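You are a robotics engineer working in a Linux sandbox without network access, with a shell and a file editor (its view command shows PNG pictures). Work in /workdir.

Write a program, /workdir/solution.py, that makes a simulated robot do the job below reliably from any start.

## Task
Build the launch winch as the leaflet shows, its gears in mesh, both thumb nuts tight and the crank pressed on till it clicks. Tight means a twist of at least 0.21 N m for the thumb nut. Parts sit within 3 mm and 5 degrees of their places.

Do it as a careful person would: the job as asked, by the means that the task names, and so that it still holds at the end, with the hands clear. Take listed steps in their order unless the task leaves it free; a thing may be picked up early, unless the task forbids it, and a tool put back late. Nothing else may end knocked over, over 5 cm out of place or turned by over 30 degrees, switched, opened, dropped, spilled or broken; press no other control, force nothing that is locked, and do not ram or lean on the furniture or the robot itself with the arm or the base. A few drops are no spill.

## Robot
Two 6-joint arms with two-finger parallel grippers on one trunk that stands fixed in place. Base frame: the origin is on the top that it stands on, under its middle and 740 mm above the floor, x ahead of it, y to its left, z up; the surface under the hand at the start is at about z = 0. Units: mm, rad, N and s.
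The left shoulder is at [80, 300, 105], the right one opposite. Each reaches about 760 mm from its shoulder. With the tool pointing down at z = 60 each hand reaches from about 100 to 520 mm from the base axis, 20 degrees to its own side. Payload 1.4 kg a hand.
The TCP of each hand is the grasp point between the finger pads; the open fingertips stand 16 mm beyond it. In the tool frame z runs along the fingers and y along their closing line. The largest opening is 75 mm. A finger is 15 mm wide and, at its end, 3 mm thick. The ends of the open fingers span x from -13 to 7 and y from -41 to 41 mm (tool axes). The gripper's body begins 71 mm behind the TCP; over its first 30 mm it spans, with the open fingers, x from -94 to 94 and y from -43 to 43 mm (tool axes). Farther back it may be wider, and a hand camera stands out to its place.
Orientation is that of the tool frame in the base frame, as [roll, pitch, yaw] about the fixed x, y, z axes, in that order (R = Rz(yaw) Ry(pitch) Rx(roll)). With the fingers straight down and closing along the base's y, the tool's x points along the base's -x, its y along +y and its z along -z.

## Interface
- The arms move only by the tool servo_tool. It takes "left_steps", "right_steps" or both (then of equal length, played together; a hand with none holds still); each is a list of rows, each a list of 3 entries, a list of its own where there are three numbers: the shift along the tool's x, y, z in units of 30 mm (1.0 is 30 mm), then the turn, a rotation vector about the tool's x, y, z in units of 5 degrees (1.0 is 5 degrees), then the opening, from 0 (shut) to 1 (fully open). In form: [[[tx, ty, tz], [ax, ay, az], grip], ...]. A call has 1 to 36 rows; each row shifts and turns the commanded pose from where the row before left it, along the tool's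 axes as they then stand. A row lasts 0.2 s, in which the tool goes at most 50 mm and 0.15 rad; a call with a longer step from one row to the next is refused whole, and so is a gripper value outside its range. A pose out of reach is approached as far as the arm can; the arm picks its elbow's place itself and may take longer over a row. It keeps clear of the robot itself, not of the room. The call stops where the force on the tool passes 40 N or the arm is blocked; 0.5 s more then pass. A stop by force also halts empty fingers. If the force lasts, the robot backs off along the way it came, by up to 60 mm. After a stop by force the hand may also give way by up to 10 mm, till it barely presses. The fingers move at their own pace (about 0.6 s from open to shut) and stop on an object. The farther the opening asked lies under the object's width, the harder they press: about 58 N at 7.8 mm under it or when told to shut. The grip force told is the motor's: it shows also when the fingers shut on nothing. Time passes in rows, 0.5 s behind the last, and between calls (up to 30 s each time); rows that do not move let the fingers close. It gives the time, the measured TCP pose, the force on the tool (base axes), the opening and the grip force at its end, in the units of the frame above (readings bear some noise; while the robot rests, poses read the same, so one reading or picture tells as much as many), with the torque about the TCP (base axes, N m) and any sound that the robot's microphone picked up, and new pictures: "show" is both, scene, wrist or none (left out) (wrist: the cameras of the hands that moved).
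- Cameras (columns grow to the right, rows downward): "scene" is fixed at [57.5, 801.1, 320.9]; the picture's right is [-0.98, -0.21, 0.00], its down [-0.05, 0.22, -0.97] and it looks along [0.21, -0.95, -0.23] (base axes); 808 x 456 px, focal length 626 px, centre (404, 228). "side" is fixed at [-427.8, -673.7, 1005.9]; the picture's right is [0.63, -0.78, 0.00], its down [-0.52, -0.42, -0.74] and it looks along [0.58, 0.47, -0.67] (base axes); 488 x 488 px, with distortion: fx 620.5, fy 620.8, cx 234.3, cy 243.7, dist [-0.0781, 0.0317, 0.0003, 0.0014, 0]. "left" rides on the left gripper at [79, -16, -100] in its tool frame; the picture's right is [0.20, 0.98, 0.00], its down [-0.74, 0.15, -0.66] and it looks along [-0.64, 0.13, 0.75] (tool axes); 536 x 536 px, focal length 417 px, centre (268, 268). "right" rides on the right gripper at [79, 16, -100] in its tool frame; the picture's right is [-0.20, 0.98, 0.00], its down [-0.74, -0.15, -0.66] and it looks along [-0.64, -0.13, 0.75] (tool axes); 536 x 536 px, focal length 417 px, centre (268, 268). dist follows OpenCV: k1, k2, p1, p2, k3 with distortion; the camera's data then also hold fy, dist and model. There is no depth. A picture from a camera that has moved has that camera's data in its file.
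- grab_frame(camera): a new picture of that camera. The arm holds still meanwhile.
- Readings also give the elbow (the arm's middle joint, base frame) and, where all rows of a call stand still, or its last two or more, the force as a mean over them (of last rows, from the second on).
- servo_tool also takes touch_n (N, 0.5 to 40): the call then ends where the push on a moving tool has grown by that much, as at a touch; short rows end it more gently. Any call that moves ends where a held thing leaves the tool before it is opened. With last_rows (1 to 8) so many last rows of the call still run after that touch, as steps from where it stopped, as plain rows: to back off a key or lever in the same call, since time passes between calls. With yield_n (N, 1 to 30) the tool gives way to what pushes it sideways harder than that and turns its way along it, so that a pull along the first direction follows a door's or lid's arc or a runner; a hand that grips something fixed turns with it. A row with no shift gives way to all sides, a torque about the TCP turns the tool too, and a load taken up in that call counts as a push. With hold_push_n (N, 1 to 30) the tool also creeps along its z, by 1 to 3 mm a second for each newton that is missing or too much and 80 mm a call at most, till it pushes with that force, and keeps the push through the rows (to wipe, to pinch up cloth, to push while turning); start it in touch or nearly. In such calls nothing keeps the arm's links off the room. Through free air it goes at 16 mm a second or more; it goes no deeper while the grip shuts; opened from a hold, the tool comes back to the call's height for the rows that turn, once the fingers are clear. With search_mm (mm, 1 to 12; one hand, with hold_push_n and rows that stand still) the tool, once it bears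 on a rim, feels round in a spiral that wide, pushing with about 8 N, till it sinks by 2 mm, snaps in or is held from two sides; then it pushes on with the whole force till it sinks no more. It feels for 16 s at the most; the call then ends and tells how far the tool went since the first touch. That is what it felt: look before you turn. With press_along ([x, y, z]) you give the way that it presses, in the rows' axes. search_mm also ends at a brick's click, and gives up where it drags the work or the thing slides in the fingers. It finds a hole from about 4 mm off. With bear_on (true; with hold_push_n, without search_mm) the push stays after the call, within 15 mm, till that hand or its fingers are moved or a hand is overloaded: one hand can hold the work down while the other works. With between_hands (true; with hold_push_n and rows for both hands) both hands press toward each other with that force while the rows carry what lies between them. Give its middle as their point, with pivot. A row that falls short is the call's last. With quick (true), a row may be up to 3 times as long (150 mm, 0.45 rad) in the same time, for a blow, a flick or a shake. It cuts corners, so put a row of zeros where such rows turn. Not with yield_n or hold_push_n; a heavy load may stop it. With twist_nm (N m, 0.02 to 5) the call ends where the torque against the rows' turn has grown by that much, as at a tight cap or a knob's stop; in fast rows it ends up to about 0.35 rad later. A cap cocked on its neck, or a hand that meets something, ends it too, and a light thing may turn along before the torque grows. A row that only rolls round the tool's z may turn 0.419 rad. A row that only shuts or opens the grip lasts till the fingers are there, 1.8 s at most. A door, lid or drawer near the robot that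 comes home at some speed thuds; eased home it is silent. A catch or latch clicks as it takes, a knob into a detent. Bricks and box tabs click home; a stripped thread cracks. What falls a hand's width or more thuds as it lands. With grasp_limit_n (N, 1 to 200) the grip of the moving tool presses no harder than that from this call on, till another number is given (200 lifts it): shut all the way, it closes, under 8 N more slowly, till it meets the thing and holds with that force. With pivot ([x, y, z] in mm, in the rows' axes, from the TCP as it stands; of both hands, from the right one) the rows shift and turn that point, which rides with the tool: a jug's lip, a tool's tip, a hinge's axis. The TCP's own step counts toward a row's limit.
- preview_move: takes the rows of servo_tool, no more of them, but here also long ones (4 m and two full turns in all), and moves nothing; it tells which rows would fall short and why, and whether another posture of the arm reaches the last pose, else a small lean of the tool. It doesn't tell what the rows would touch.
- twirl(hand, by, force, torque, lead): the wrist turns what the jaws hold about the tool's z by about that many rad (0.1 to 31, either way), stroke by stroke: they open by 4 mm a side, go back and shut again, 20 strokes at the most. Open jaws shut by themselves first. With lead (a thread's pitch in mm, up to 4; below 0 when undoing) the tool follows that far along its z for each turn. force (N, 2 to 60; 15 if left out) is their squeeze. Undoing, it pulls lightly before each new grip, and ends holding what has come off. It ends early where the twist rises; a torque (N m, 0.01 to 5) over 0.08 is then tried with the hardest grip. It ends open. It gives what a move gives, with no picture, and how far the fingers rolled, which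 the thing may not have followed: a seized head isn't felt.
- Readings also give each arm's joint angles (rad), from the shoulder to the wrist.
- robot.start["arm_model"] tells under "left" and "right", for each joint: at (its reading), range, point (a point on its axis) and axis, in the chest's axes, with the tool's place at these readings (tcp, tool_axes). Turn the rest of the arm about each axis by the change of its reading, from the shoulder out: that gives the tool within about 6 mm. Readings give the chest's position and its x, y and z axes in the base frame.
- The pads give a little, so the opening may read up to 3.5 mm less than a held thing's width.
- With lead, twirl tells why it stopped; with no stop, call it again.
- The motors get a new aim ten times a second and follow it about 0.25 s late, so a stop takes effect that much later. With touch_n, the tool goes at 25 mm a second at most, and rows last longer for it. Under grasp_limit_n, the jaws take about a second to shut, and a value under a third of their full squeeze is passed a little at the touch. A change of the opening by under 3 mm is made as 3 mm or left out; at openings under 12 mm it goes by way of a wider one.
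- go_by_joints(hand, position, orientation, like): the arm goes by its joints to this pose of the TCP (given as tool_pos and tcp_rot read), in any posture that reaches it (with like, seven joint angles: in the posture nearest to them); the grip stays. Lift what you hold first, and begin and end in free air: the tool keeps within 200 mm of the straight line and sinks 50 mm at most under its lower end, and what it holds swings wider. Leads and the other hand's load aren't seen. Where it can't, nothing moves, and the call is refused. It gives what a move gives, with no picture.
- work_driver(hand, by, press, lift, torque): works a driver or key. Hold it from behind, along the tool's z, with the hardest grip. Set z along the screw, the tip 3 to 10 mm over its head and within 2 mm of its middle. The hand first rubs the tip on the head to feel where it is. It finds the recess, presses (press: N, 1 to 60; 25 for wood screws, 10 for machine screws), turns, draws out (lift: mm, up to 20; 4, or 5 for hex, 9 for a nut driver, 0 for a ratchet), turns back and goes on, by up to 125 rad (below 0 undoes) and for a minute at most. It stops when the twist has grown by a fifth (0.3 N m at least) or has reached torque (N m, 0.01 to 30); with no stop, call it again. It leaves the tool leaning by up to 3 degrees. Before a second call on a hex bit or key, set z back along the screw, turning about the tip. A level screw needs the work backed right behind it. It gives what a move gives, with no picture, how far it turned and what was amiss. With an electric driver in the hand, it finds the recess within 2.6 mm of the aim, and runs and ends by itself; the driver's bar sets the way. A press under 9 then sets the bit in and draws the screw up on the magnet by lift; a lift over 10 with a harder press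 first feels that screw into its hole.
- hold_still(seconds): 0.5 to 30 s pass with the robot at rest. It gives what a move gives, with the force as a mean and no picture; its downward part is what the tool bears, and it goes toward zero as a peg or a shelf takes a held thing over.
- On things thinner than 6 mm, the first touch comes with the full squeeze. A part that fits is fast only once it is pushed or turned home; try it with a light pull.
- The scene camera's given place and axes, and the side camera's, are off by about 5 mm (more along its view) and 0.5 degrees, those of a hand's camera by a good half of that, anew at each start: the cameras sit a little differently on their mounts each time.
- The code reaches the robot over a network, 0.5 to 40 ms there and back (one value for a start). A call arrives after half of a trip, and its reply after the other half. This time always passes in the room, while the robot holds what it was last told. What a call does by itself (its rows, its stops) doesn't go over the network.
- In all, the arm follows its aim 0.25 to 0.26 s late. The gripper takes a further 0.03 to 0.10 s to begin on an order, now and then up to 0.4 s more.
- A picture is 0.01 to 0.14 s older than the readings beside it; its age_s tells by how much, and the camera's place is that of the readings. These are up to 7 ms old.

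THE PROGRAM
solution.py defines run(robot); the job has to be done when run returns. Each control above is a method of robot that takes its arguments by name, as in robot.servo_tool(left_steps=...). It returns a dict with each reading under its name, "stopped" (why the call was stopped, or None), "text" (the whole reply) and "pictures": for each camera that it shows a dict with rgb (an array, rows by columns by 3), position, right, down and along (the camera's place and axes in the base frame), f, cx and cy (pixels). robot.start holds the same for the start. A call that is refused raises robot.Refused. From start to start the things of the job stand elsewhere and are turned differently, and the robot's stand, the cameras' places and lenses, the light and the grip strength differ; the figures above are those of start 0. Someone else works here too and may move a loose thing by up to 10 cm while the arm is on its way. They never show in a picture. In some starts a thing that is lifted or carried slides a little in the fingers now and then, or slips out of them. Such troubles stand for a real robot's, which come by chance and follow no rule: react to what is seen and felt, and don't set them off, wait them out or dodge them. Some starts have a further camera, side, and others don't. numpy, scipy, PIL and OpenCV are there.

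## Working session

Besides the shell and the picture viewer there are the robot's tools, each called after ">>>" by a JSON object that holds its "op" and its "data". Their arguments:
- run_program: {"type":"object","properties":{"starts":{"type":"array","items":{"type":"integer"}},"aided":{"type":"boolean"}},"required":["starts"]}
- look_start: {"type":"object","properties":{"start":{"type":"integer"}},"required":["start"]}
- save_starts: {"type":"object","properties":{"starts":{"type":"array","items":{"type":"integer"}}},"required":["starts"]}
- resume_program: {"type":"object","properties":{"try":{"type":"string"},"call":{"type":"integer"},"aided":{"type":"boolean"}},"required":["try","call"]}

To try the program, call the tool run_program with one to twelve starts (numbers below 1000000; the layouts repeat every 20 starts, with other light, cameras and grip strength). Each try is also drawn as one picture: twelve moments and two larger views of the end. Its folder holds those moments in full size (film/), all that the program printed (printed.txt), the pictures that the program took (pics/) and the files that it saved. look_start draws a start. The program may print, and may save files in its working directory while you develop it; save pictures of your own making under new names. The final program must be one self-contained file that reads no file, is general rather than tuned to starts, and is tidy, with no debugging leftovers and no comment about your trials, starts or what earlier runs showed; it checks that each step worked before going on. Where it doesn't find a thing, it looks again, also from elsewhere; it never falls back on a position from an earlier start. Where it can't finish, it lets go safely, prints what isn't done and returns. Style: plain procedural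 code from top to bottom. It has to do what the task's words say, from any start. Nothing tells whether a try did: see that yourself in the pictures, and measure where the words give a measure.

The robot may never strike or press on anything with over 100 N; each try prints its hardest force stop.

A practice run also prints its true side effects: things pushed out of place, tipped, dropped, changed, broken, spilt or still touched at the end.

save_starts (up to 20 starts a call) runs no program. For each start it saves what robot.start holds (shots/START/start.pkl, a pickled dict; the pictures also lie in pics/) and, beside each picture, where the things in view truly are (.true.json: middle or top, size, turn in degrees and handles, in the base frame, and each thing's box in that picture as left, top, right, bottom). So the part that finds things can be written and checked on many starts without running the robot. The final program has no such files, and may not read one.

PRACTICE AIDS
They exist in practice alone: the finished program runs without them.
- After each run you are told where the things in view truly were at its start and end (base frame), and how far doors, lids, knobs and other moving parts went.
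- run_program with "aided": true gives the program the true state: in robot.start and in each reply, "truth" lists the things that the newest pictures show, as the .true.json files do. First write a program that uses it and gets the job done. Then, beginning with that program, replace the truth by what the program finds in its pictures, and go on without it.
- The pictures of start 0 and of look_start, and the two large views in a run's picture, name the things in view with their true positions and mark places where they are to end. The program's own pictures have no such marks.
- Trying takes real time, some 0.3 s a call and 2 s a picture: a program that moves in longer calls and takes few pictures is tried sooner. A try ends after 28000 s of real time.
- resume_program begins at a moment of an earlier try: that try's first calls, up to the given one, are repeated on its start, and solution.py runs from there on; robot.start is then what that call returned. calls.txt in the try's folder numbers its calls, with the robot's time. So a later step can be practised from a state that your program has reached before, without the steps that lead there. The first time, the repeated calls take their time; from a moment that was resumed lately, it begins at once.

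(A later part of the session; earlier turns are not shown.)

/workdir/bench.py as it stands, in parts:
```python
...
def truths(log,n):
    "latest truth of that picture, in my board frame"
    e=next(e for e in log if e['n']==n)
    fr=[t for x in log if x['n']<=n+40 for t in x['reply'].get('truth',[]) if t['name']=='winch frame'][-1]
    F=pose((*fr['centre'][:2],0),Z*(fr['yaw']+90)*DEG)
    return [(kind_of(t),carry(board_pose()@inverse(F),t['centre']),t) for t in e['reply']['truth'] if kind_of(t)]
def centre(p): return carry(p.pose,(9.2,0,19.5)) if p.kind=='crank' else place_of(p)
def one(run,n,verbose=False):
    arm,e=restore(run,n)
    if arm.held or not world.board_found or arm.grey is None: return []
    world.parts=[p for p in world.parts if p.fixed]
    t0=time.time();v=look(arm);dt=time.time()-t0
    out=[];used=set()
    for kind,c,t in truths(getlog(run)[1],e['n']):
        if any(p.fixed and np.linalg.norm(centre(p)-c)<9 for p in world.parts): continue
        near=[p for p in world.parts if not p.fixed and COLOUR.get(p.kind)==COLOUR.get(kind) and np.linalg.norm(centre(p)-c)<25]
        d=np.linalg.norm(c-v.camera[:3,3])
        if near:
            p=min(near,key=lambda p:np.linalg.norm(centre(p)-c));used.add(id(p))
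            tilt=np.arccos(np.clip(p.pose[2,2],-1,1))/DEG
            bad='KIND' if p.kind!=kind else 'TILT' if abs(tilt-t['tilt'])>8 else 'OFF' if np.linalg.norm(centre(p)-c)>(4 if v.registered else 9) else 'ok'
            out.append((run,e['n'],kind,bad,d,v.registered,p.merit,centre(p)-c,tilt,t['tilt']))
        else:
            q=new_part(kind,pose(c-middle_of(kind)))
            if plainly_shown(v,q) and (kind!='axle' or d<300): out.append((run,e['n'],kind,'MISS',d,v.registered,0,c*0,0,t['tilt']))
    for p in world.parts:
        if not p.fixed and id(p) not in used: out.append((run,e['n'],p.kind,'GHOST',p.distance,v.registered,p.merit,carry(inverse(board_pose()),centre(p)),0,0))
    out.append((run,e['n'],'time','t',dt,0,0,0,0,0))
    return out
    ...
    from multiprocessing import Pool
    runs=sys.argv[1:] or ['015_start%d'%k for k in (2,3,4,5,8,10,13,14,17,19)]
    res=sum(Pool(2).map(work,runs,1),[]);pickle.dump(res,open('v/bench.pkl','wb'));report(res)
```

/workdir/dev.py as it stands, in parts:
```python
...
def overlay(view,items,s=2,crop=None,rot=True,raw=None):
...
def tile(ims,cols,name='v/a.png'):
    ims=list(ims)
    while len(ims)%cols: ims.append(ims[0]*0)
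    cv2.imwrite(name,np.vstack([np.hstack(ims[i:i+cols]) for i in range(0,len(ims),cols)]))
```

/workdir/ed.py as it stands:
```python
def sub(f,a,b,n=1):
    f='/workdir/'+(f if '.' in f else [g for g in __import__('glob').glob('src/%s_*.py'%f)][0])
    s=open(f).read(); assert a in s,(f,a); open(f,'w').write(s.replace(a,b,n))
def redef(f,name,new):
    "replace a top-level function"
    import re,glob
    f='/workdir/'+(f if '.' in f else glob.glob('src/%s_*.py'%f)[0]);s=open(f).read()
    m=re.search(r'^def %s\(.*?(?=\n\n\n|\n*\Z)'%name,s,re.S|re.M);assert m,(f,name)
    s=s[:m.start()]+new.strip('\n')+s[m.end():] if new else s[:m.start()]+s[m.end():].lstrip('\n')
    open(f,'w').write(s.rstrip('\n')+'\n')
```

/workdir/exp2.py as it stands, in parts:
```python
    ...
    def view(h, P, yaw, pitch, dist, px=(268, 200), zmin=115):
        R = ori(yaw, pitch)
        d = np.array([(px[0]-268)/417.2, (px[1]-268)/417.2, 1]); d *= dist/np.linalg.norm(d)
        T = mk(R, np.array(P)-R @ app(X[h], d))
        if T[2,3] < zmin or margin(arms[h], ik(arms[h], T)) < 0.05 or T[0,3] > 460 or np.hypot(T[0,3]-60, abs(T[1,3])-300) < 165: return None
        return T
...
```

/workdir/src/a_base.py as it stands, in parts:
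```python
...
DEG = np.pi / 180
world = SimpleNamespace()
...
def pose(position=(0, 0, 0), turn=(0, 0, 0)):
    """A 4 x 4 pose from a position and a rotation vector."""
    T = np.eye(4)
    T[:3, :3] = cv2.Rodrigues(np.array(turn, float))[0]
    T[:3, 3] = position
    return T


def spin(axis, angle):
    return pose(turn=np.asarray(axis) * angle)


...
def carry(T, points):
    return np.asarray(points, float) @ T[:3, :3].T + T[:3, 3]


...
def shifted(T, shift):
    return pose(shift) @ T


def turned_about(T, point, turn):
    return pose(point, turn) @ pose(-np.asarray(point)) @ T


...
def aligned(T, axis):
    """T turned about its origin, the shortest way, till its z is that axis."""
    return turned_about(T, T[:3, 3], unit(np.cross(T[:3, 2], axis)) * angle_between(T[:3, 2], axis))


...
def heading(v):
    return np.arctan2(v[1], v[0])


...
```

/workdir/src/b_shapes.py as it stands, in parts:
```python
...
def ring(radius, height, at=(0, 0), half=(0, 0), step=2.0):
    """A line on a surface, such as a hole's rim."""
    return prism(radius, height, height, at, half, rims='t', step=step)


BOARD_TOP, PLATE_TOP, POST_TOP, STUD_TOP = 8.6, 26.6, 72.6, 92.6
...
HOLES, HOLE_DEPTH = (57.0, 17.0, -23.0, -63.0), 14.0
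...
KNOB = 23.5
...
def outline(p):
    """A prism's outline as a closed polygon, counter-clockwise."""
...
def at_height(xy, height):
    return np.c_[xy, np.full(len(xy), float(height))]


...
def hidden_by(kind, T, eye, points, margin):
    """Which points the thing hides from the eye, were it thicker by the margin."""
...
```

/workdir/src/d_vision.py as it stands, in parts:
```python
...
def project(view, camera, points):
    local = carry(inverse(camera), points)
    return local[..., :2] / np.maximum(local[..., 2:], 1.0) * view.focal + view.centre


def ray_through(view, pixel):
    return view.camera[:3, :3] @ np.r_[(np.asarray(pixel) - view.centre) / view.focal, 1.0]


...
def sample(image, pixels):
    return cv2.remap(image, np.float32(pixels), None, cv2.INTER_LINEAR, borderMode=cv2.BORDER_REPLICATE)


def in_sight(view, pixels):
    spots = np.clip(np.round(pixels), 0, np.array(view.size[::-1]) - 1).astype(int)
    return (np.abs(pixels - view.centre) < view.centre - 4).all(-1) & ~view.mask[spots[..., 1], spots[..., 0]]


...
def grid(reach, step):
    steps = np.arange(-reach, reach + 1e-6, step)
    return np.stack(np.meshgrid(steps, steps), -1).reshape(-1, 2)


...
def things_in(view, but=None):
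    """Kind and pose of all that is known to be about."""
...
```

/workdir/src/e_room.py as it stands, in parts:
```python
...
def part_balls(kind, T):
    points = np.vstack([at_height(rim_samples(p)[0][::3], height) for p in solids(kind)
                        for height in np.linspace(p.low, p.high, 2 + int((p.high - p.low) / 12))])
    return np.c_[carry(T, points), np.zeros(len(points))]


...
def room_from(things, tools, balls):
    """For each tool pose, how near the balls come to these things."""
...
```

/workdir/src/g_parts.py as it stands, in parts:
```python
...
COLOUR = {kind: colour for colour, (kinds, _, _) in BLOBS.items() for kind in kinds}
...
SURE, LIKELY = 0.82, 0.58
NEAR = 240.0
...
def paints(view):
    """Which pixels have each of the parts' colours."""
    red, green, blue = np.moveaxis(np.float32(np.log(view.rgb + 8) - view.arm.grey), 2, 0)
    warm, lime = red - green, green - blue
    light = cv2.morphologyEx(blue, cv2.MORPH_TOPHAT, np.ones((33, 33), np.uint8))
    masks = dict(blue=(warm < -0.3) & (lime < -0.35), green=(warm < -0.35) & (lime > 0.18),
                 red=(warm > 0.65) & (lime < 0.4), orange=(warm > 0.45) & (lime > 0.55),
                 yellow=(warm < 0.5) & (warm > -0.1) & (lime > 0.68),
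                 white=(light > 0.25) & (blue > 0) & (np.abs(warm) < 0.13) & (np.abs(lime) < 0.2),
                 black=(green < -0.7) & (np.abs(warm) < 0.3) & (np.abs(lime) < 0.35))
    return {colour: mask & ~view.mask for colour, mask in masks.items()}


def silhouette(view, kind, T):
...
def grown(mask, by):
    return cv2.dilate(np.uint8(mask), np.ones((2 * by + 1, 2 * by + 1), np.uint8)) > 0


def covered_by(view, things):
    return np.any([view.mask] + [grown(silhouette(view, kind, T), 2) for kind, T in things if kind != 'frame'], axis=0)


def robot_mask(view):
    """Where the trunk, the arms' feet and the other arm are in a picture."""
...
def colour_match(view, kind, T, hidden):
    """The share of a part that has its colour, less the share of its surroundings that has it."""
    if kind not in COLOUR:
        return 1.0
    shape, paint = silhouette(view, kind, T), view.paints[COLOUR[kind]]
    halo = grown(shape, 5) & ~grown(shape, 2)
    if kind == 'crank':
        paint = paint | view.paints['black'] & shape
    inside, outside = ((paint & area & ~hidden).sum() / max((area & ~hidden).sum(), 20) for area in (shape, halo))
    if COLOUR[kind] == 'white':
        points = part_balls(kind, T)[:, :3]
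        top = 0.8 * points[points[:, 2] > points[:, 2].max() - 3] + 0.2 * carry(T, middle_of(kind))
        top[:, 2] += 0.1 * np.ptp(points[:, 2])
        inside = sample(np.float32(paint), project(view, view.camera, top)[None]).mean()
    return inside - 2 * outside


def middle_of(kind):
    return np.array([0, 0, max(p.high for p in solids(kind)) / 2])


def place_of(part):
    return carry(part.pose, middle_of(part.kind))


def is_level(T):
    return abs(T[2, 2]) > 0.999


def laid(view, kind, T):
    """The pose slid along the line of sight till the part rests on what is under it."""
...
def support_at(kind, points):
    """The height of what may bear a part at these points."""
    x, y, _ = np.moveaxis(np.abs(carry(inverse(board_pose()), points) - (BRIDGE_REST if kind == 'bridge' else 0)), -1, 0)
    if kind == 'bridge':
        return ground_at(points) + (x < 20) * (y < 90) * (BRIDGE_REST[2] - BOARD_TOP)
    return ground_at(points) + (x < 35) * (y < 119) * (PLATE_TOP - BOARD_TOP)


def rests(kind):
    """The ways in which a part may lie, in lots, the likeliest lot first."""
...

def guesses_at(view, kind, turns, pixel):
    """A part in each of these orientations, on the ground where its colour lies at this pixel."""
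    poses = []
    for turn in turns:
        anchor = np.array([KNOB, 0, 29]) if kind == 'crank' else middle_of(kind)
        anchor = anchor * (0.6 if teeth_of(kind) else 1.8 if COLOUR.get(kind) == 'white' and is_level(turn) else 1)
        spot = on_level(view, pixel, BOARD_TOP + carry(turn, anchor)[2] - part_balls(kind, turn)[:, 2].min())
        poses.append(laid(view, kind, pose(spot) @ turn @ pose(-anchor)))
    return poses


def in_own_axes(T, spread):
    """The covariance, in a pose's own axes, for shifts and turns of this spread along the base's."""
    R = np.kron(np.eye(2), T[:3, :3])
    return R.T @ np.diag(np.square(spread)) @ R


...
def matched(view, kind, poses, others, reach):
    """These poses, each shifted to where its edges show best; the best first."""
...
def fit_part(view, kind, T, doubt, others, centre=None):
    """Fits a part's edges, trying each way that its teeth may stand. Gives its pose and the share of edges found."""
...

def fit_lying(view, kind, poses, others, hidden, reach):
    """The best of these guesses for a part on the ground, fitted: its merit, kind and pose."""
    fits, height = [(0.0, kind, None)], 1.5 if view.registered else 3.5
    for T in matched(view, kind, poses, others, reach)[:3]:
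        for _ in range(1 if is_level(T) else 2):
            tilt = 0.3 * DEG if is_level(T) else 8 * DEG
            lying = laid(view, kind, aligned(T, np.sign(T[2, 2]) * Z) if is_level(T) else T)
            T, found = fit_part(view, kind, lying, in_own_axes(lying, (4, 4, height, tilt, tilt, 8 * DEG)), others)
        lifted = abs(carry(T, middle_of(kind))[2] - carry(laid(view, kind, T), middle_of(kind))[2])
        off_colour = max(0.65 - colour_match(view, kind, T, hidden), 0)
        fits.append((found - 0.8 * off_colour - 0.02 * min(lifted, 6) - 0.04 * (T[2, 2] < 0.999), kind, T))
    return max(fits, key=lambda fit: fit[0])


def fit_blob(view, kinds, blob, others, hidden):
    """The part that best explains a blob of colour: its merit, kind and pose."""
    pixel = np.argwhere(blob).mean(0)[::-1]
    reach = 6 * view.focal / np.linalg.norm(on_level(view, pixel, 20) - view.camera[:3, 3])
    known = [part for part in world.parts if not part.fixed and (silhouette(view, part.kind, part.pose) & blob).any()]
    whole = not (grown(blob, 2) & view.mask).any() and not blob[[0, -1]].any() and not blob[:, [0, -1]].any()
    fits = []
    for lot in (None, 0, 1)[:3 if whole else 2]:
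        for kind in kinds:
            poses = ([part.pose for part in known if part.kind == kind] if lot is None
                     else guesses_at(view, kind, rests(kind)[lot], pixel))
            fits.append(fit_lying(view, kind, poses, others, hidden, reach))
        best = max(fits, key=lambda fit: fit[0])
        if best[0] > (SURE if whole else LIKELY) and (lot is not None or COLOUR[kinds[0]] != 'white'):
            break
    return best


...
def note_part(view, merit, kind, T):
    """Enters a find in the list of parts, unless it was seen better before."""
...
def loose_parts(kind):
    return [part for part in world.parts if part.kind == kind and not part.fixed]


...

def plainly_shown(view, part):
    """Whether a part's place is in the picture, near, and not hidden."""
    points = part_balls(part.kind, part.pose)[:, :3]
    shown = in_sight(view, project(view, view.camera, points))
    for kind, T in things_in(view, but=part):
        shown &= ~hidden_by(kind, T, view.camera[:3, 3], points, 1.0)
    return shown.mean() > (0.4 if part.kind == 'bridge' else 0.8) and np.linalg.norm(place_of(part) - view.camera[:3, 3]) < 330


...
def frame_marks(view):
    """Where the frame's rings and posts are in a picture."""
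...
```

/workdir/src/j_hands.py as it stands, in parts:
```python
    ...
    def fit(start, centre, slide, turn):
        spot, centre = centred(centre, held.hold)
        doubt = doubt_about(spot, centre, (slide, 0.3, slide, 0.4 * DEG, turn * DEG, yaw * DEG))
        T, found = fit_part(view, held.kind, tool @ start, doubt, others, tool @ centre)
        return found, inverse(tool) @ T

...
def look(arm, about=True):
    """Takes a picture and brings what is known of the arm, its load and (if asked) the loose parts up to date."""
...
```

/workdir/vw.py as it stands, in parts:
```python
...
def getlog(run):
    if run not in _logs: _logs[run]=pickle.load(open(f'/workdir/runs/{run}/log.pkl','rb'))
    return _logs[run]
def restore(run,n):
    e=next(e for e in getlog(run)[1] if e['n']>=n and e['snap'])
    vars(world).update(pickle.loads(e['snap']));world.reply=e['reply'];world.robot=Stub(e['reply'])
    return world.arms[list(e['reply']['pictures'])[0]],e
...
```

View /workdir/v/a.png

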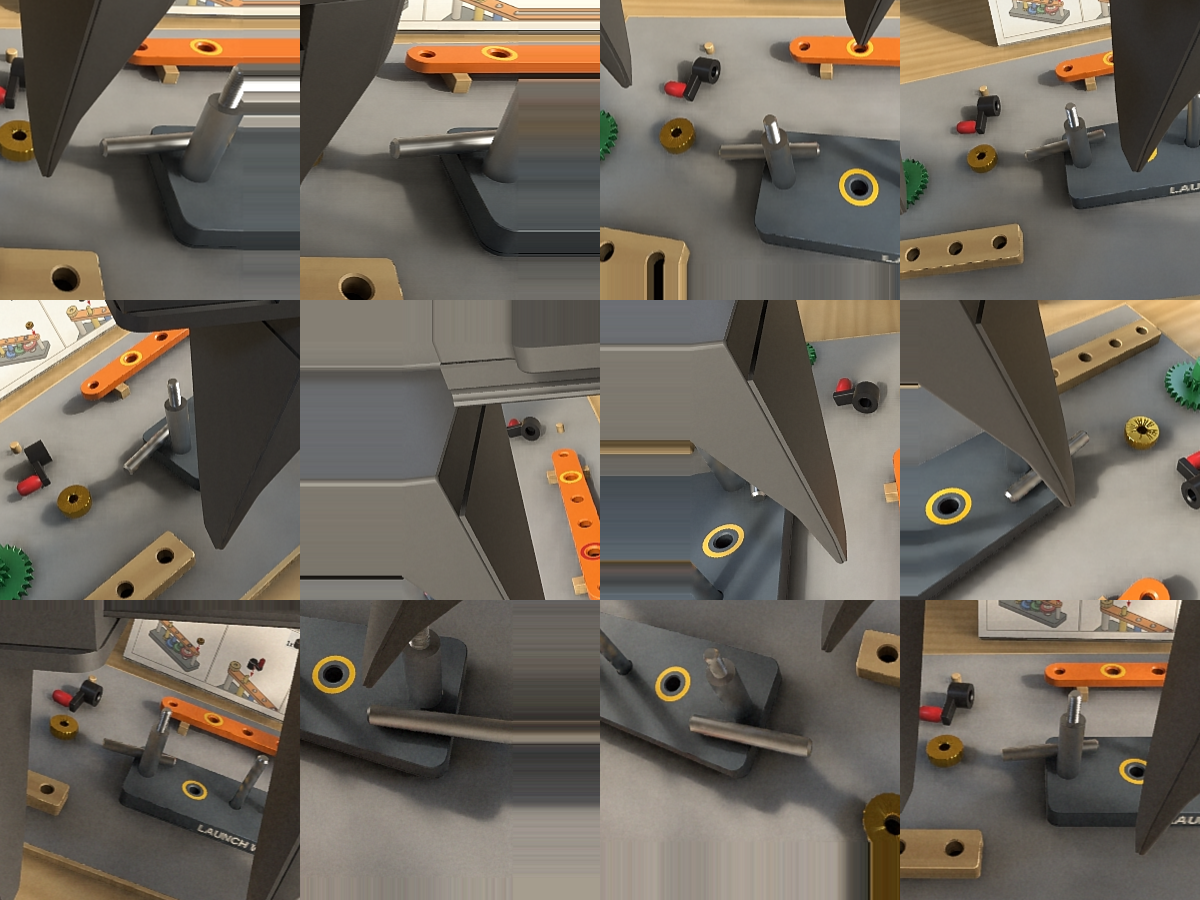

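```bash
cd /workdir && export OMP_NUM_THREADS=1 && cp -r src v/src_ctx5 && python3 - <<'P'
from ed import *
redef('d','ray_through','')
redef('d','on_level','''
def on_level(view, pixels, height):
    """Where the rays through these pixels meet a level plane."""
    local = (np.asarray(pixels) - view.centre) / view.focal
    rays, eye = local @ view.camera[:3, :2].T + view.camera[:3, 2], view.camera[:3, 3]
    return eye + rays * (height - eye[2]) / np.minimum(rays[..., 2:], -1e-3)
''')
redef('g','guesses_at','''
def footprint(view, mask):
    """A mask's middle on the ground, and a complex number whose angle is twice its heading and whose size tells how slim it is."""
    spots = on_level(view, np.argwhere(mask[::2, ::2])[:, ::-1] * 2, 20)
    middle = spots.mean(0)
    around = (spots - middle) @ [1, 1j, 0]
    return middle, (around ** 2).sum() / (np.abs(around) ** 2 + 1e-9).sum()


def guesses_at(view, kind, turns, blob, hidden):
    """A part in the likeliest of these orientations, on the ground where its colour covers a blob."""
    pixel, (middle, slimness), guesses = np.argwhere(blob).mean(0)[::-1], footprint(view, blob), []
    all_painted = kind != 'crank' and COLOUR[kind] != 'white'
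    for turn in turns:
        anchor = np.array([KNOB, 0, 29]) if kind == 'crank' else middle_of(kind) * (1 if all_painted or not is_level(turn) else 1.8)
        spot = on_level(view, pixel, BOARD_TOP + carry(turn, anchor)[2] - part_balls(kind, turn)[:, 2].min())
        T, overlap = laid(view, kind, pose(spot) @ turn @ pose(-anchor)), 0.0
        for _ in range(3 * all_painted + 2 * (kind == 'bridge')):
            shape = silhouette(view, kind, T) & ~hidden
            overlap = (shape & blob).sum() / (shape | blob).sum()
            if overlap < 0.15:
                break
            at, slim = footprint(view, shape)
            swing = np.angle(slimness / slim) / 2 * (abs(slimness) > 0.7 and (kind == 'bridge' or not is_level(turn)))
            T = laid(view, kind, shifted(turned_about(T, at, np.clip(swing, -0.1, 0.1) * Z), (middle - at) * (1.5 if kind == 'bridge' else 1)))
        guesses.append((overlap, T))
    return [T for _, T in sorted(guesses, key=lambda guess: -guess[0])[:6 if all_painted else None]]
''')
sub('g',"else guesses_at(view, kind, rests(kind)[lot], pixel))","else guesses_at(view, kind, rests(kind)[lot], blob, hidden))")
sub('g',"""    fits, height = [(0.0, kind, None)], 1.5 if view.registered else 3.5
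""","""    fits, (height, lean) = [(0.0, kind, None)], (1.5, 0.3 * DEG) if view.registered else (3.5, 1.0 * DEG)
""")
sub('g',"tilt = 0.3 * DEG if is_level(T) else 8 * DEG","tilt = lean if is_level(T) else 8 * DEG")
sub('g',"""def is_level(T):
    return abs(T[2, 2]) > 0.999""","""def is_level(T):
    return abs(T[2, 2]) > np.cos(4 * DEG)""")
sub('g',"0.04 * (T[2, 2] < 0.999)","0.04 * (T[2, 2] < np.cos(4 * DEG))")
sub('g',"""    return inside - 2 * outside
""","""    if kind == 'bridge':
        yellow_ring = project(view, view.camera, carry(T, at_height(outline(ring(9.4, 0, (0, HOLES[0]))), 8)))
        red_ring = project(view, view.camera, carry(T, at_height(outline(ring(9.4, 0, (0, HOLES[3]))), 8)))
        inside -= 0.6 * sample(np.float32(paint & ~hidden), yellow_ring[None]).mean() + sample(np.float32(view.paints['yellow']), red_ring[None]).mean()
    return inside - 2 * outside
""")
P
grep -n ray_through src/*; time python3 bench.py
```

```text
time/pic 1.63 pics 242
axle          near {'ok': 42, 'MISS': 2}  far {'ok': 29, 'MISS': 1}
pinion        near {'ok': 7}  far {'ok': 18, 'MISS': 1, 'OFF': 3}
short spacer  near {'GHOST': 1}  far {'GHOST': 6, 'ok': 29, 'OFF': 3}
tall spacer   near {}  far {'KIND': 5, 'GHOST': 1, 'ok': 20, 'OFF': 1}
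blue gear     near {'ok': 3}  far {'ok': 29, 'OFF': 2}
green gear    near {'TILT': 1, 'ok': 5}  far {'MISS': 1, 'ok': 52}
drum          near {'ok': 5, 'OFF': 1}  far {'ok': 34, 'KIND': 6, 'MISS': 2, 'OFF': 2}
bridge        near {'ok': 11, 'GHOST': 2}  far {'ok': 48, 'MISS': 53, 'GHOST': 4, 'OFF': 5}
nut           near {'ok': 20}  far {'ok': 87, 'OFF': 4, 'MISS': 3}
crank         near {'MISS': 2, 'ok': 6, 'GHOST': 2, 'TILT': 2}  far {'ok': 53, 'GHOST': 8, 'OFF': 7, 'MISS': 9}
start2 #16 short spacer GHOST d467 reg m0.68 [232.  42.   5.] tilt 0/0
start2 #34 green gear TILT d217 reg m0.66 [ 1. -4.  1.] tilt 0/17
start2 #143 crank MISS d234 reg m0.00 [0. 0. 0.] tilt 0/91
start2 #297 bridge GHOST d263 reg m0.60 [124. -40.  21.] tilt 0/0
start3 #7 crank GHOST d336 reg m0.62 [ -13. -157.   19.] tilt 0/0
start3 #9 tall spacer GHOST d352 reg m0.71 [   7. -161.   18.] tilt 0/0
start4 #33 axle MISS d223 NOREG m0.00 [0. 0. 0.] tilt 0/0
start5 #7 bridge GHOST d320 reg m0.59 [124.  39.  21.] tilt 0/0
start5 #366 bridge GHOST d262 reg m0.63 [124. -39.  21.] tilt 0/0
start5 #366 crank GHOST d425 reg m0.77 [170. 169.  19.] tilt 0/0
start8 #266 bridge GHOST d229 reg m0.61 [123. -46.  22.] tilt 0/0
start10 #34 short spacer GHOST d259 reg m0.59 [-57. 262.  18.] tilt 0/0
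start10 #39 crank GHOST d310 reg m0.87 [71. 91. 19.] tilt 0/0
start13 #5 crank GHOST d370 reg m0.62 [  50. -155.   28.] tilt 0/0
start13 #65 crank MISS d236 reg m0.00 [ 0. -0.  0.] tilt 0/91
start13 #91 crank GHOST d214 reg m0.60 [ 55. -57.  38.] tilt 0/0
start13 #207 crank GHOST d163 reg m0.72 [ 58. -92.  19.] tilt 0/0
start13 #257 crank TILT d195 reg m0.63 [ 0. -1.  1.] tilt 101/91
start14 #7 short spacer GHOST d377 reg m0.68 [  35. -177.   18.] tilt 0/0
start14 #20 short spacer GHOST d419 reg m0.70 [-99. 313.  19.] tilt 0/0
start14 #99 bridge GHOST d292 reg m0.79 [123. 114.  22.] tilt 0/0
start14 #169 crank GHOST d279 reg m0.81 [152.  63.  19.] tilt 0/0
start14 #227 bridge GHOST d224 reg m0.58 [123. -46.  21.] tilt 0/0
start17 #20 crank GHOST d307 NOREG m0.78 [ 56. 219.  19.] tilt 0/0
start17 #25 drum OFF d223 reg m0.77 [-2.  2. -6.] tilt 0/0
start17 #39 short spacer GHOST d353 reg m0.74 [-72. 212.  18.] tilt 0/0
start17 #163 crank GHOST d345 reg m0.78 [ 60. 223.  19.] tilt 0/0
start19 #26 axle MISS d193 NOREG m0.00 [0. 0. 0.] tilt 0/0
start19 #37 crank TILT d225 reg m0.67 [-1. -2.  2.] tilt 101/91
start19 #39 short spacer GHOST d230 reg m0.65 [-38. 298.  18.] tilt 0/0
start19 #39 short spacer GHOST d431 reg m0.82 [252. 269.   5.] tilt 0/0
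start19 #265 crank GHOST d268 reg m0.82 [ 67. 162.  20.] tilt 0/0
real	3m25.267s
user	6m12.233s
sys	0m4.855s
```

```bash
cd /workdir && export OMP_NUM_THREADS=1 && cat > t21.py <<'P'
# t21.py run:n:kind ... : crops of fresh detection round a part
from bench import *
ims=[]
for a in sys.argv[1:]:
    r,n,kind=a.split(':');run=r if '_' in r else '015_start'+r;n=int(n)
    arm,e=restore(run,n);world.parts=[p for p in world.parts if p.fixed];v=look(arm)
    cs=[centre(p) for p in world.parts if not p.fixed and kind in p.kind]+[c for k,c,t in truths(getlog(run)[1],n) if kind in k]
    cs=[c for c in cs if (abs(project(v,v.camera,c)-268)<268).all()]
    im=overlay(v,things_in(v),2,(cs[0],300));cv2.putText(im,a,(5,15),0,.5,(255,255,255),1);ims.append(im)
tile(ims,4)
P
python3 t21.py 2:34:green 2:143:crank 13:65:crank 13:91:crank 13:207:crank 13:257:crank 19:37:crank 14:169:crank 10:39:crank 17:20:crank 19:265:crank 19:39:short
```

```text
Traceback (most recent call last):
  File "/workdir/t21.py", line 9, in <module>
    im=overlay(v,things_in(v),2,(cs[0],300));cv2.putText(im,a,(5,15),0,.5,(255,255,255),1);ims.append(im)
                                 ~~^^^
IndexError: list index out of range
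```

View /workdir/v/a.png

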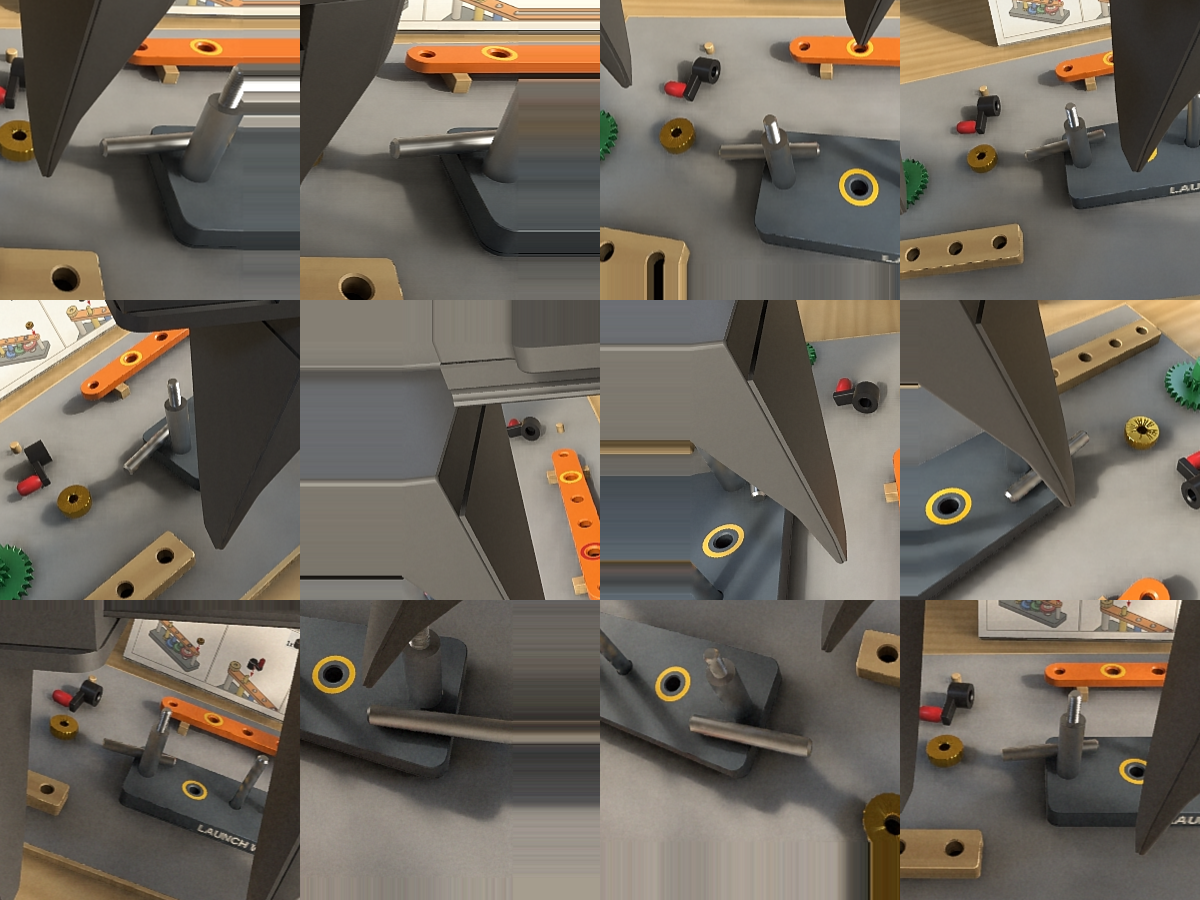

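```bash
cd /workdir && export OMP_NUM_THREADS=1 && sed -i 's/<268).all()\]/<300).all()]+[tool_now(arm)[:3,3]]/' t21.py && python3 t21.py 2:34:green 2:143:crank 13:65:crank 13:91:crank 13:207:crank 13:257:crank 19:37:crank 14:169:crank 10:39:crank 17:20:crank 19:265:crank 19:39:short && echo ok
```

```text
ok
```

View /workdir/v/a.png

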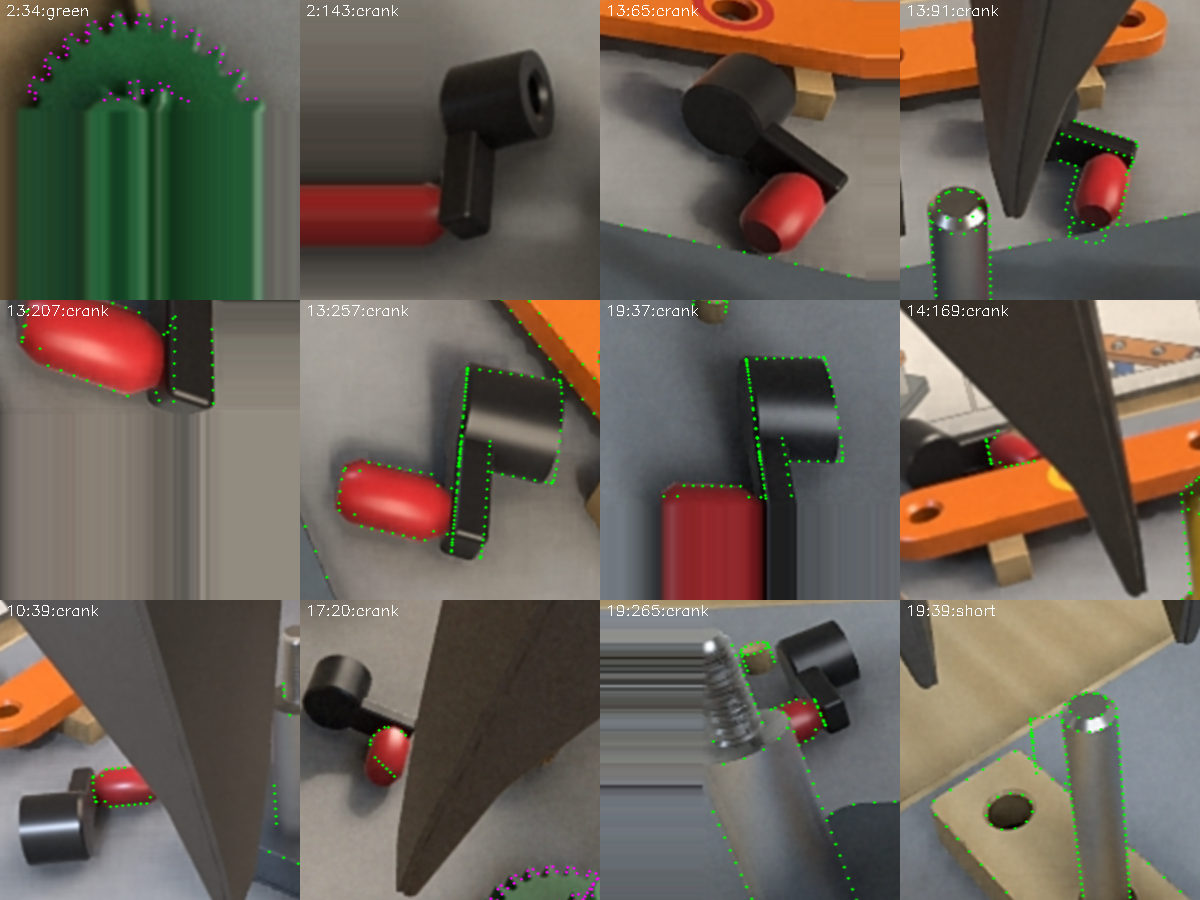

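```bash
cd /workdir && export OMP_NUM_THREADS=1 && python3 - <<'P'
from ed import *
redef('g','fit_lying','''
def share_shown(view, kind, T, others):
    """How much of a part is in the picture and not hidden."""
    points = part_balls(kind, T)[:, :3]
    shown = in_sight(view, project(view, view.camera, points))
    for other, at in others:
        shown &= ~hidden_by(other, at, view.camera[:3, 3], points + 1.5 * Z, 0.5)
    return shown.mean()


def oddness(view, kind, T, others, hidden):
    """What speaks against a fitted part: a wrong colour, little of it in sight, no support, something in its place."""
    lifted = abs(carry(T, middle_of(kind))[2] - carry(laid(view, kind, T), middle_of(kind))[2])
    fast = [(other, at) for other, at in others if other == 'frame' or at[2, 3] > PLATE_TOP - 15 and is_level(at)]
    return (0.8 * max(0.65 - colour_match(view, kind, T, hidden), 0) + 0.02 * min(lifted, 6) + 0.04 * (T[2, 2] < np.cos(4 * DEG))
            + 0.7 * max((0.3 if kind == 'bridge' else 0.6) - share_shown(view, kind, T, others), 0)
            + 0.3 * (room_from(fast, T[None], part_balls(kind, pose(0.2 * middle_of(kind)) @ np.diag([0.7, 0.7, 0.8, 1])))[0] < -3))


def fit_lying(view, kind, poses, others, hidden, reach):
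    """The best of these guesses for a part on the ground, fitted: its merit, kind and pose."""
    fits, (height, lean) = [(0.0, kind, None)], (1.5, 0.3 * DEG) if view.registered else (3.5, 1.0 * DEG)
    for T in matched(view, kind, poses, others, reach)[:3]:
        for rank, tilt in enumerate((lean,) if is_level(T) else (2 * DEG, 8 * DEG, 8 * DEG)):
            lying = laid(view, kind, aligned(T, np.sign(T[2, 2]) * Z) if is_level(T) else T)
            T, found = fit_part(view, kind, lying, in_own_axes(lying, (4, 4, height, tilt, tilt, 8 * DEG)), others)
            if found > 0.4:
                fits.append((found - oddness(view, kind, T, others, hidden) - 0.015 * rank, kind, T))
    return max(fits, key=lambda fit: fit[0])
''')
redef('g','plainly_shown','''
def plainly_shown(view, part):
    """Whether a part's place is in the picture, near, and not hidden."""
    share = share_shown(view, part.kind, part.pose, things_in(view, but=part))
    return share > (0.4 if part.kind == 'bridge' else 0.8) and np.linalg.norm(place_of(part) - view.camera[:3, 3]) < 330
''')
sub('g',"""    reach = 6 * view.focal / np.linalg.norm(on_level(view, pixel, 20) - view.camera[:3, 3])
""","""    distance = np.linalg.norm(on_level(view, pixel, 20) - view.camera[:3, 3])
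""")
sub('g',"""    whole = not (grown(blob, 2) & view.mask).any() and not blob[[0, -1]].any() and not blob[:, [0, -1]].any()
""","""    cut = (grown(blob, 2) & view.mask).any() or blob[[0, -1]].any() or blob[:, [0, -1]].any()
    thorough = not cut or distance < NEAR and kinds[0] != 'bridge'
""")
sub('g',"[:3 if whole else 2]","[:3 if thorough else 2]")
sub('g',"(SURE if whole else LIKELY)","(SURE if thorough else LIKELY)")
sub('g',"fits.append(fit_lying(view, kind, poses, others, hidden, reach))","fits.append(fit_lying(view, kind, poses, others, hidden, 6 * view.focal / distance))")
open('src/g_parts.py','a').write('''

def grey_bars(view, free):
    """Where bars of an axle's size, streaked lengthwise, show on the ground: middles and headings, the clearest first."""
    middle = on_level(view, view.centre, 20)
    pixels = project(view, view.camera, middle + at_height(grid(250, 1), 0).reshape(501, 501, 3))
    free = sample(np.float32(free), pixels) * in_sight(view, pixels)
    level, finds = np.dstack([sample(view.tones.mean(2), pixels), free]), []
    for yaw in np.arange(0, 180, 6):
        turn = cv2.getRotationMatrix2D((250, 250), float(yaw), 1)
        tones, free = cv2.split(cv2.warpAffine(level, turn, (501, 501)))
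        free = cv2.erode(free, np.ones((3, 9)))
        across, along = (np.abs(cv2.blur(np.gradient(tones, axis=axis), (9, 1))) for axis in (0, 1))
        streaks = np.clip((across - 2 * along - 0.03) / 0.15, 0, 1) * free
        inner, outer = (cv2.blur(streaks, size) / np.maximum(cv2.blur(free, size), 0.6) for size in ((64, 11), (96, 27)))
        score = inner - 0.9 * outer
        for row, column in np.argwhere((score == cv2.dilate(score, np.ones((21, 41)))) & (score > 0.2)):
            x, y = cv2.invertAffineTransform(turn) @ (column, row, 1) - 250
            finds.append((score[row, column], middle + (x, y, 0), yaw * DEG))
    bars = []
    for _, spot, yaw in sorted(finds, key=lambda find: -find[0]):
        if all(np.linalg.norm(spot - other) > 25 for other, _ in bars):
            bars.append((spot, yaw))
    return bars


def see_lying_axles(view):
    """Looks for axles that lie about."""
    lying = [part for part in loose_parts('axle') if not is_level(part.pose)]
    others = [(kind, T) for kind, T in things_in(view) if not any(T is part.pose for part in lying)]
    hidden = covered_by(view, others) | frame_marks(view) | robot_mask(view)
    guesses = [[part.pose] for part in lying]
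    for spot, yaw in grey_bars(view, view.paints['grey'] & ~hidden)[:4]:
        turns = [pose(spot) @ spin(Z, yaw) @ spin(Y, tilt * DEG) for tilt in (90, 74, 106)]
        guesses += [[laid(view, 'axle', turn @ pose((0, 0, along - 35))) for along in range(-20, 21, 4)] for turn in turns]
    fits = [fit_lying(view, 'axle', poses, others, hidden, 8) for poses in guesses]
    for merit, _, T in sorted(fits, key=lambda fit: -fit[0]):
        if merit > LIKELY and hidden[silhouette(view, 'axle', T)].mean() < 0.5:
            note_part(view, merit, 'axle', T)
            hidden |= grown(silhouette(view, 'axle', T), 3)
''')
sub('g',"""                 black=(green < -0.7)""","""                 grey=(np.abs(warm) < 0.25) & (np.abs(lime) < 0.3),
                 black=(green < -0.7)""")
P
cat > t22.py <<'P'
from bench import *
run=sys.argv[1];ims=[];last=-99
for e in getlog(run)[1]:
    if e['snap'] and e['n']>=int(sys.argv[2]) and e['n']<=int(sys.argv[3]):
        arm,e=restore(run,e['n'])
        if arm.held: continue
        v=look(arm);T=[(c,t) for k,c,t in truths(getlog(run)[1],e['n']) if k=='axle' and t['tilt']>30]
        t0=time.time();see_lying_axles(v);dt=time.time()-t0
        got=[p for p in loose_parts('axle') if not is_level(p.pose)]
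        sh=T and (round(share_shown(v,'axle',pose(T[0][0])@spin(Z,(T[0][1]['yaw']+90)*DEG)@spin(Y,np.pi/2)@pose((0,0,-35)),things_in(v)[:1]),1),round(np.linalg.norm(T[0][0]-v.camera[:3,3])))
        if got or (T and sh[0]>.4): print(e['n'],'%.1fs'%dt,sh,[(round(p.merit,2),(place_of(p)-(T[0][0] if T else 0)).round().tolist(),round(np.arcsin(p.pose[2,2])/DEG),round(heading(p.pose[:3,2])/DEG%180)) for p in got])
P
python3 t22.py 015_start17 75 330
```

```text
81 3.2s (np.float64(0.7), 251) [(np.float64(0.88), [199.0, -97.0, -25.0], 3, 94), (np.float64(0.58), [6.0, -2.0, -1.0], -3, 96)]
109 3.2s (np.float64(0.1), 221) [(np.float64(0.73), [206.0, -43.0, -27.0], 0, 89)]
111 3.2s (np.float64(0.7), 310) [(np.float64(0.72), [247.0, 32.0, -18.0], -16, 56)]
113 3.1s (np.float64(0.9), 359) [(np.float64(0.63), [253.0, 27.0, -27.0], 0, 55)]
117 3.3s (np.float64(0.0), 410) [(np.float64(0.6), [-81.0, -548.0, -18.0], 16, 49)]
122 3.2s (np.float64(0.0), 258) [(np.float64(0.81), [284.0, -316.0, -27.0], -1, 85), (np.float64(0.7), [276.0, -349.0, -18.0], 16, 96), (np.float64(0.6), [-90.0, -468.0, -18.0], 16, 102)]
129 3.3s (np.float64(0.0), 238) [(np.float64(0.61), [-67.0, 480.0, -18.0], -16, 89)]
131 3.3s (np.float64(0.7), 340) [(np.float64(0.6), [32.0, 196.0, -18.0], 0, 1), (np.float64(0.59), [-83.0, 202.0, -20.0], 0, 1)]
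133 3.2s (np.float64(0.0), 243) [(np.float64(0.81), [237.0, 13.0, -17.0], -16, 53), (np.float64(0.62), [217.0, 68.0, -18.0], 15, 171), (np.float64(0.59), [205.0, 39.0, -29.0], 1, 90)]
135 3.4s (np.float64(0.0), 439) [(np.float64(0.6), [-76.0, -544.0, -27.0], 0, 48)]
137 3.2s (np.float64(0.0), 499) [(np.float64(0.81), [-9.0, -241.0, -8.0], 0, 0), (np.float64(0.71), [232.0, -144.0, -22.0], 7, 76), (np.float64(0.64), [199.0, -118.0, -18.0], -16, 82)]
139 3.3s (np.float64(0.1), 326) [(np.float64(0.68), [231.0, -166.0, -18.0], 16, 77)]
141 3.4s (np.float64(0.0), 446) [(np.float64(0.72), [256.0, -289.0, -26.0], 1, 90), (np.float64(0.69), [347.0, -173.0, -26.0], 1, 26), (np.float64(0.67), [233.0, -292.0, -28.0], -1, 88), (np.float64(0.6), [234.0, -215.0, -27.0], 0, 25)]
144 3.0s (np.float64(0.0), 190) [(np.float64(0.72), [-124.0, -356.0, -18.0], 5, 89)]
150 2.9s (np.float64(0.5), 296) [(np.float64(0.58), [31.0, -35.0, -9.0], -16, 97)]
152 2.9s (np.float64(0.0), 245) [(np.float64(0.63), [-132.0, 112.0, -11.0], -16, 92)]
155 3.0s (np.float64(0.9), 409) [(np.float64(0.74), [0.0, -0.0, -1.0], 0, 98)]
157 3.0s (np.float64(0.0), 333) [(np.float64(0.79), [216.0, 593.0, -26.0], -3, 176)]
159 2.9s (np.float64(0.9), 219) [(np.float64(0.85), [0.0, -1.0, -0.0], 0, 98), (np.float64(0.69), [129.0, -163.0, -10.0], 16, 93), (np.float64(0.61), [31.0, -145.0, -11.0], 13, 87)]
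161 3.1s (np.float64(1.0), 252) [(np.float64(0.82), [1.0, -0.0, -1.0], -1, 99), (np.float64(0.62), [30.0, -151.0, -10.0], 16, 89)]
163 2.7s (np.float64(0.7), 300) []
165 2.7s (np.float64(0.7), 228) []
167 3.0s (np.float64(0.0), 181) [(np.float64(0.72), [253.0, -289.0, -18.0], 23, 132), (np.float64(0.68), [445.0, -134.0, -24.0], 4, 48), (np.float64(0.63), [462.0, -153.0, -18.0], 16, 36)]
169 2.9s (np.float64(0.0), 198) [(np.float64(0.72), [-76.0, -564.0, -17.0], 17, 94), (np.float64(0.63), [-92.0, -582.0, -17.0], -16, 95)]
172 2.9s (np.float64(0.0), 383) [(np.float64(0.66), [-20.0, -638.0, -17.0], 18, 67), (np.float64(0.6), [-20.0, -614.0, -18.0], -17, 71)]
176 3.0s (np.float64(0.0), 212) [(np.float64(0.82), [202.0, 40.0, -28.0], 0, 88), (np.float64(0.8), [240.0, 16.0, -27.0], 0, 54)]
178 3.4s (np.float64(0.0), 492) [(np.float64(0.78), [241.0, -173.0, -18.0], -15, 70), (np.float64(0.74), [239.0, -261.0, -27.0], -1, 89), (np.float64(0.74), [257.0, -269.0, -19.0], 12, 100), (np.float64(0.74), [368.0, -252.0, -27.0], 0, 63)]
180 3.1s (np.float64(0.1), 419) [(np.float64(0.83), [-54.0, -59.0, -9.0], 0, 91), (np.float64(0.74), [-51.0, 186.0, -18.0], 0, 4), (np.float64(0.71), [-54.0, -111.0, -8.0], 2, 93)]
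182 3.2s (np.float64(0.0), 212) [(np.float64(0.7), [234.0, 17.0, -27.0], 0, 64)]
184 3.2s (np.float64(0.0), 478) [(np.float64(0.62), [-91.0, -629.0, -19.0], 15, 80)]
186 3.2s (np.float64(0.0), 485) [(np.float64(0.66), [204.0, -328.0, -18.0], 0, 7)]
189 3.5s (np.float64(1.0), 325) [(np.float64(0.63), [27.0, -105.0, -9.0], -16, 91)]
191 3.5s (np.float64(0.0), 185) [(np.float64(0.63), [-26.0, 190.0, -18.0], -1, 1)]
193 3.3s (np.float64(0.0), 297) [(np.float64(0.59), [-51.0, 192.0, -18.0], 0, 1)]
196 3.6s (np.float64(0.0), 235) [(np.float64(0.6), [-257.0, -382.0, -18.0], 16, 73)]
199 3.8s (np.float64(0.0), 440) [(np.float64(0.63), [-77.0, -542.0, -27.0], 0, 54)]
204 3.5s (np.float64(0.0), 408) [(np.float64(0.73), [-49.0, -178.0, -11.0], 1, 90)]
206 3.4s (np.float64(0.7), 240) [(np.float64(0.81), [0.0, -2.0, 1.0], -11, 93), (np.float64(0.69), [246.0, 15.0, -17.0], -15, 54)]
208 3.6s (np.float64(0.7), 431) [(np.float64(0.67), [-1.0, 1.0, -1.0], -1, 97), (np.float64(0.59), [205.0, -109.0, -26.0], 1, 91)]
210 3.4s (np.float64(0.7), 302) []
212 3.5s (np.float64(0.4), 292) [(np.float64(0.62), [-56.0, -123.0, -7.0], -3, 84)]
214 3.8s (np.float64(0.4), 285) [(np.float64(0.76), [278.0, -305.0, -27.0], -1, 86), (np.float64(0.62), [296.0, -198.0, -26.0], 1, 45)]
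216 3.5s (np.float64(0.7), 233) [(np.float64(0.88), [251.0, 23.0, -27.0], 0, 55), (np.float64(0.8), [0.0, -0.0, 0.0], 0, 98)]
219 3.6s (np.float64(0.0), 412) [(np.float64(0.63), [-77.0, -546.0, -25.0], 4, 48)]
221 3.5s (np.float64(0.7), 263) [(np.float64(0.63), [211.0, -233.0, -27.0], 0, 89)]
223 3.3s (np.float64(0.0), 311) [(np.float64(0.61), [-63.0, -518.0, -18.0], 16, 18), (np.float64(0.6), [330.0, -341.0, -27.0], 0, 60)]
226 3.5s (np.float64(0.0), 302) [(np.float64(0.61), [115.0, 208.0, -19.0], 2, 0)]
239 3.7s (np.float64(0.9), 408) [(np.float64(0.78), [1.0, 0.0, -2.0], -2, 96)]
242 3.5s (np.float64(0.0), 392) [(np.float64(0.58), [294.0, -316.0, -27.0], 0, 92)]
244 3.8s (np.float64(0.0), 307) [(np.float64(0.63), [335.0, -378.0, -18.0], -17, 55), (np.float64(0.61), [365.0, -362.0, -26.0], 0, 54)]
246 3.7s (np.float64(0.7), 344) [(np.float64(0.66), [40.0, 194.0, -10.0], 15, 177)]
250 3.7s (np.float64(0.0), 445) [(np.float64(0.62), [-76.0, -688.0, -18.0], 16, 108), (np.float64(0.61), [-81.0, -541.0, -26.0], 2, 58)]
253 3.6s (np.float64(0.0), 249) [(np.float64(0.78), [372.0, -141.0, -18.0], 17, 79), (np.float64(0.66), [376.0, 9.0, -27.0], 0, 89), (np.float64(0.63), [237.0, 13.0, -27.0], 0, 60)]
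257 3.5s (np.float64(0.6), 244) [(np.float64(0.84), [271.0, -342.0, -27.0], 0, 88), (np.float64(0.75), [414.0, -55.0, -27.0], 0, 88), (np.float64(0.71), [-2.0, 6.0, 5.0], 11, 101), (np.float64(0.7), [241.0, 11.0, -27.0], 0, 56)]
261 3.5s (np.float64(1.0), 246) [(np.float64(0.68), [1.0, -0.0, -1.0], -1, 98)]
263 3.3s (np.float64(1.0), 304) [(np.float64(0.9), [1.0, -0.0, -1.0], -1, 99), (np.float64(0.59), [-56.0, 76.0, -10.0], -16, 102)]
265 3.5s (np.float64(0.1), 185) [(np.float64(0.75), [-38.0, -530.0, -27.0], 0, 173), (np.float64(0.69), [271.0, -318.0, -20.0], 13, 129)]
267 3.4s (np.float64(1.0), 229) [(np.float64(0.87), [1.0, -0.0, -0.0], -1, 98), (np.float64(0.61), [-127.0, -264.0, -20.0], 1, 90)]
269 3.5s (np.float64(0.0), 226) [(np.float64(0.83), [-105.0, -559.0, -17.0], 18, 95)]
274 3.5s (np.float64(0.0), 383) [(np.float64(0.69), [-15.0, -617.0, -18.0], -15, 67)]
278 3.5s (np.float64(0.0), 501) [(np.float64(0.86), [226.0, -158.0, -18.0], 15, 77)]
282 3.0s (np.float64(0.6), 222) [(np.float64(0.82), [1.0, -0.0, -1.0], 0, 98)]
288 3.2s (np.float64(0.0), 336) [(np.float64(0.79), [206.0, 592.0, -27.0], 0, 180)]
293 3.0s (np.float64(0.0), 555) [(np.float64(0.63), [192.0, -320.0, -17.0], -16, 77)]
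299 3.1s (np.float64(0.0), 422) [(np.float64(0.67), [-94.0, 205.0, -19.0], 2, 180)]
303 3.1s (np.float64(0.0), 349) [(np.float64(0.73), [-39.0, -527.0, -19.0], 13, 178)]
306 3.1s (np.float64(0.0), 407) [(np.float64(0.62), [-51.0, -149.0, -13.0], -1, 90)]
308 3.3s (np.float64(0.7), 247) [(np.float64(0.75), [244.0, 18.0, -17.0], -13, 52), (np.float64(0.7), [437.0, -125.0, -23.0], 6, 53), (np.float64(0.63), [440.0, -256.0, -27.0], -2, 30), (np.float64(0.61), [381.0, -220.0, -20.0], 12, 15)]
311 3.0s (np.float64(0.0), 244) [(np.float64(0.58), [138.0, 565.0, -26.0], 0, 177)]
```

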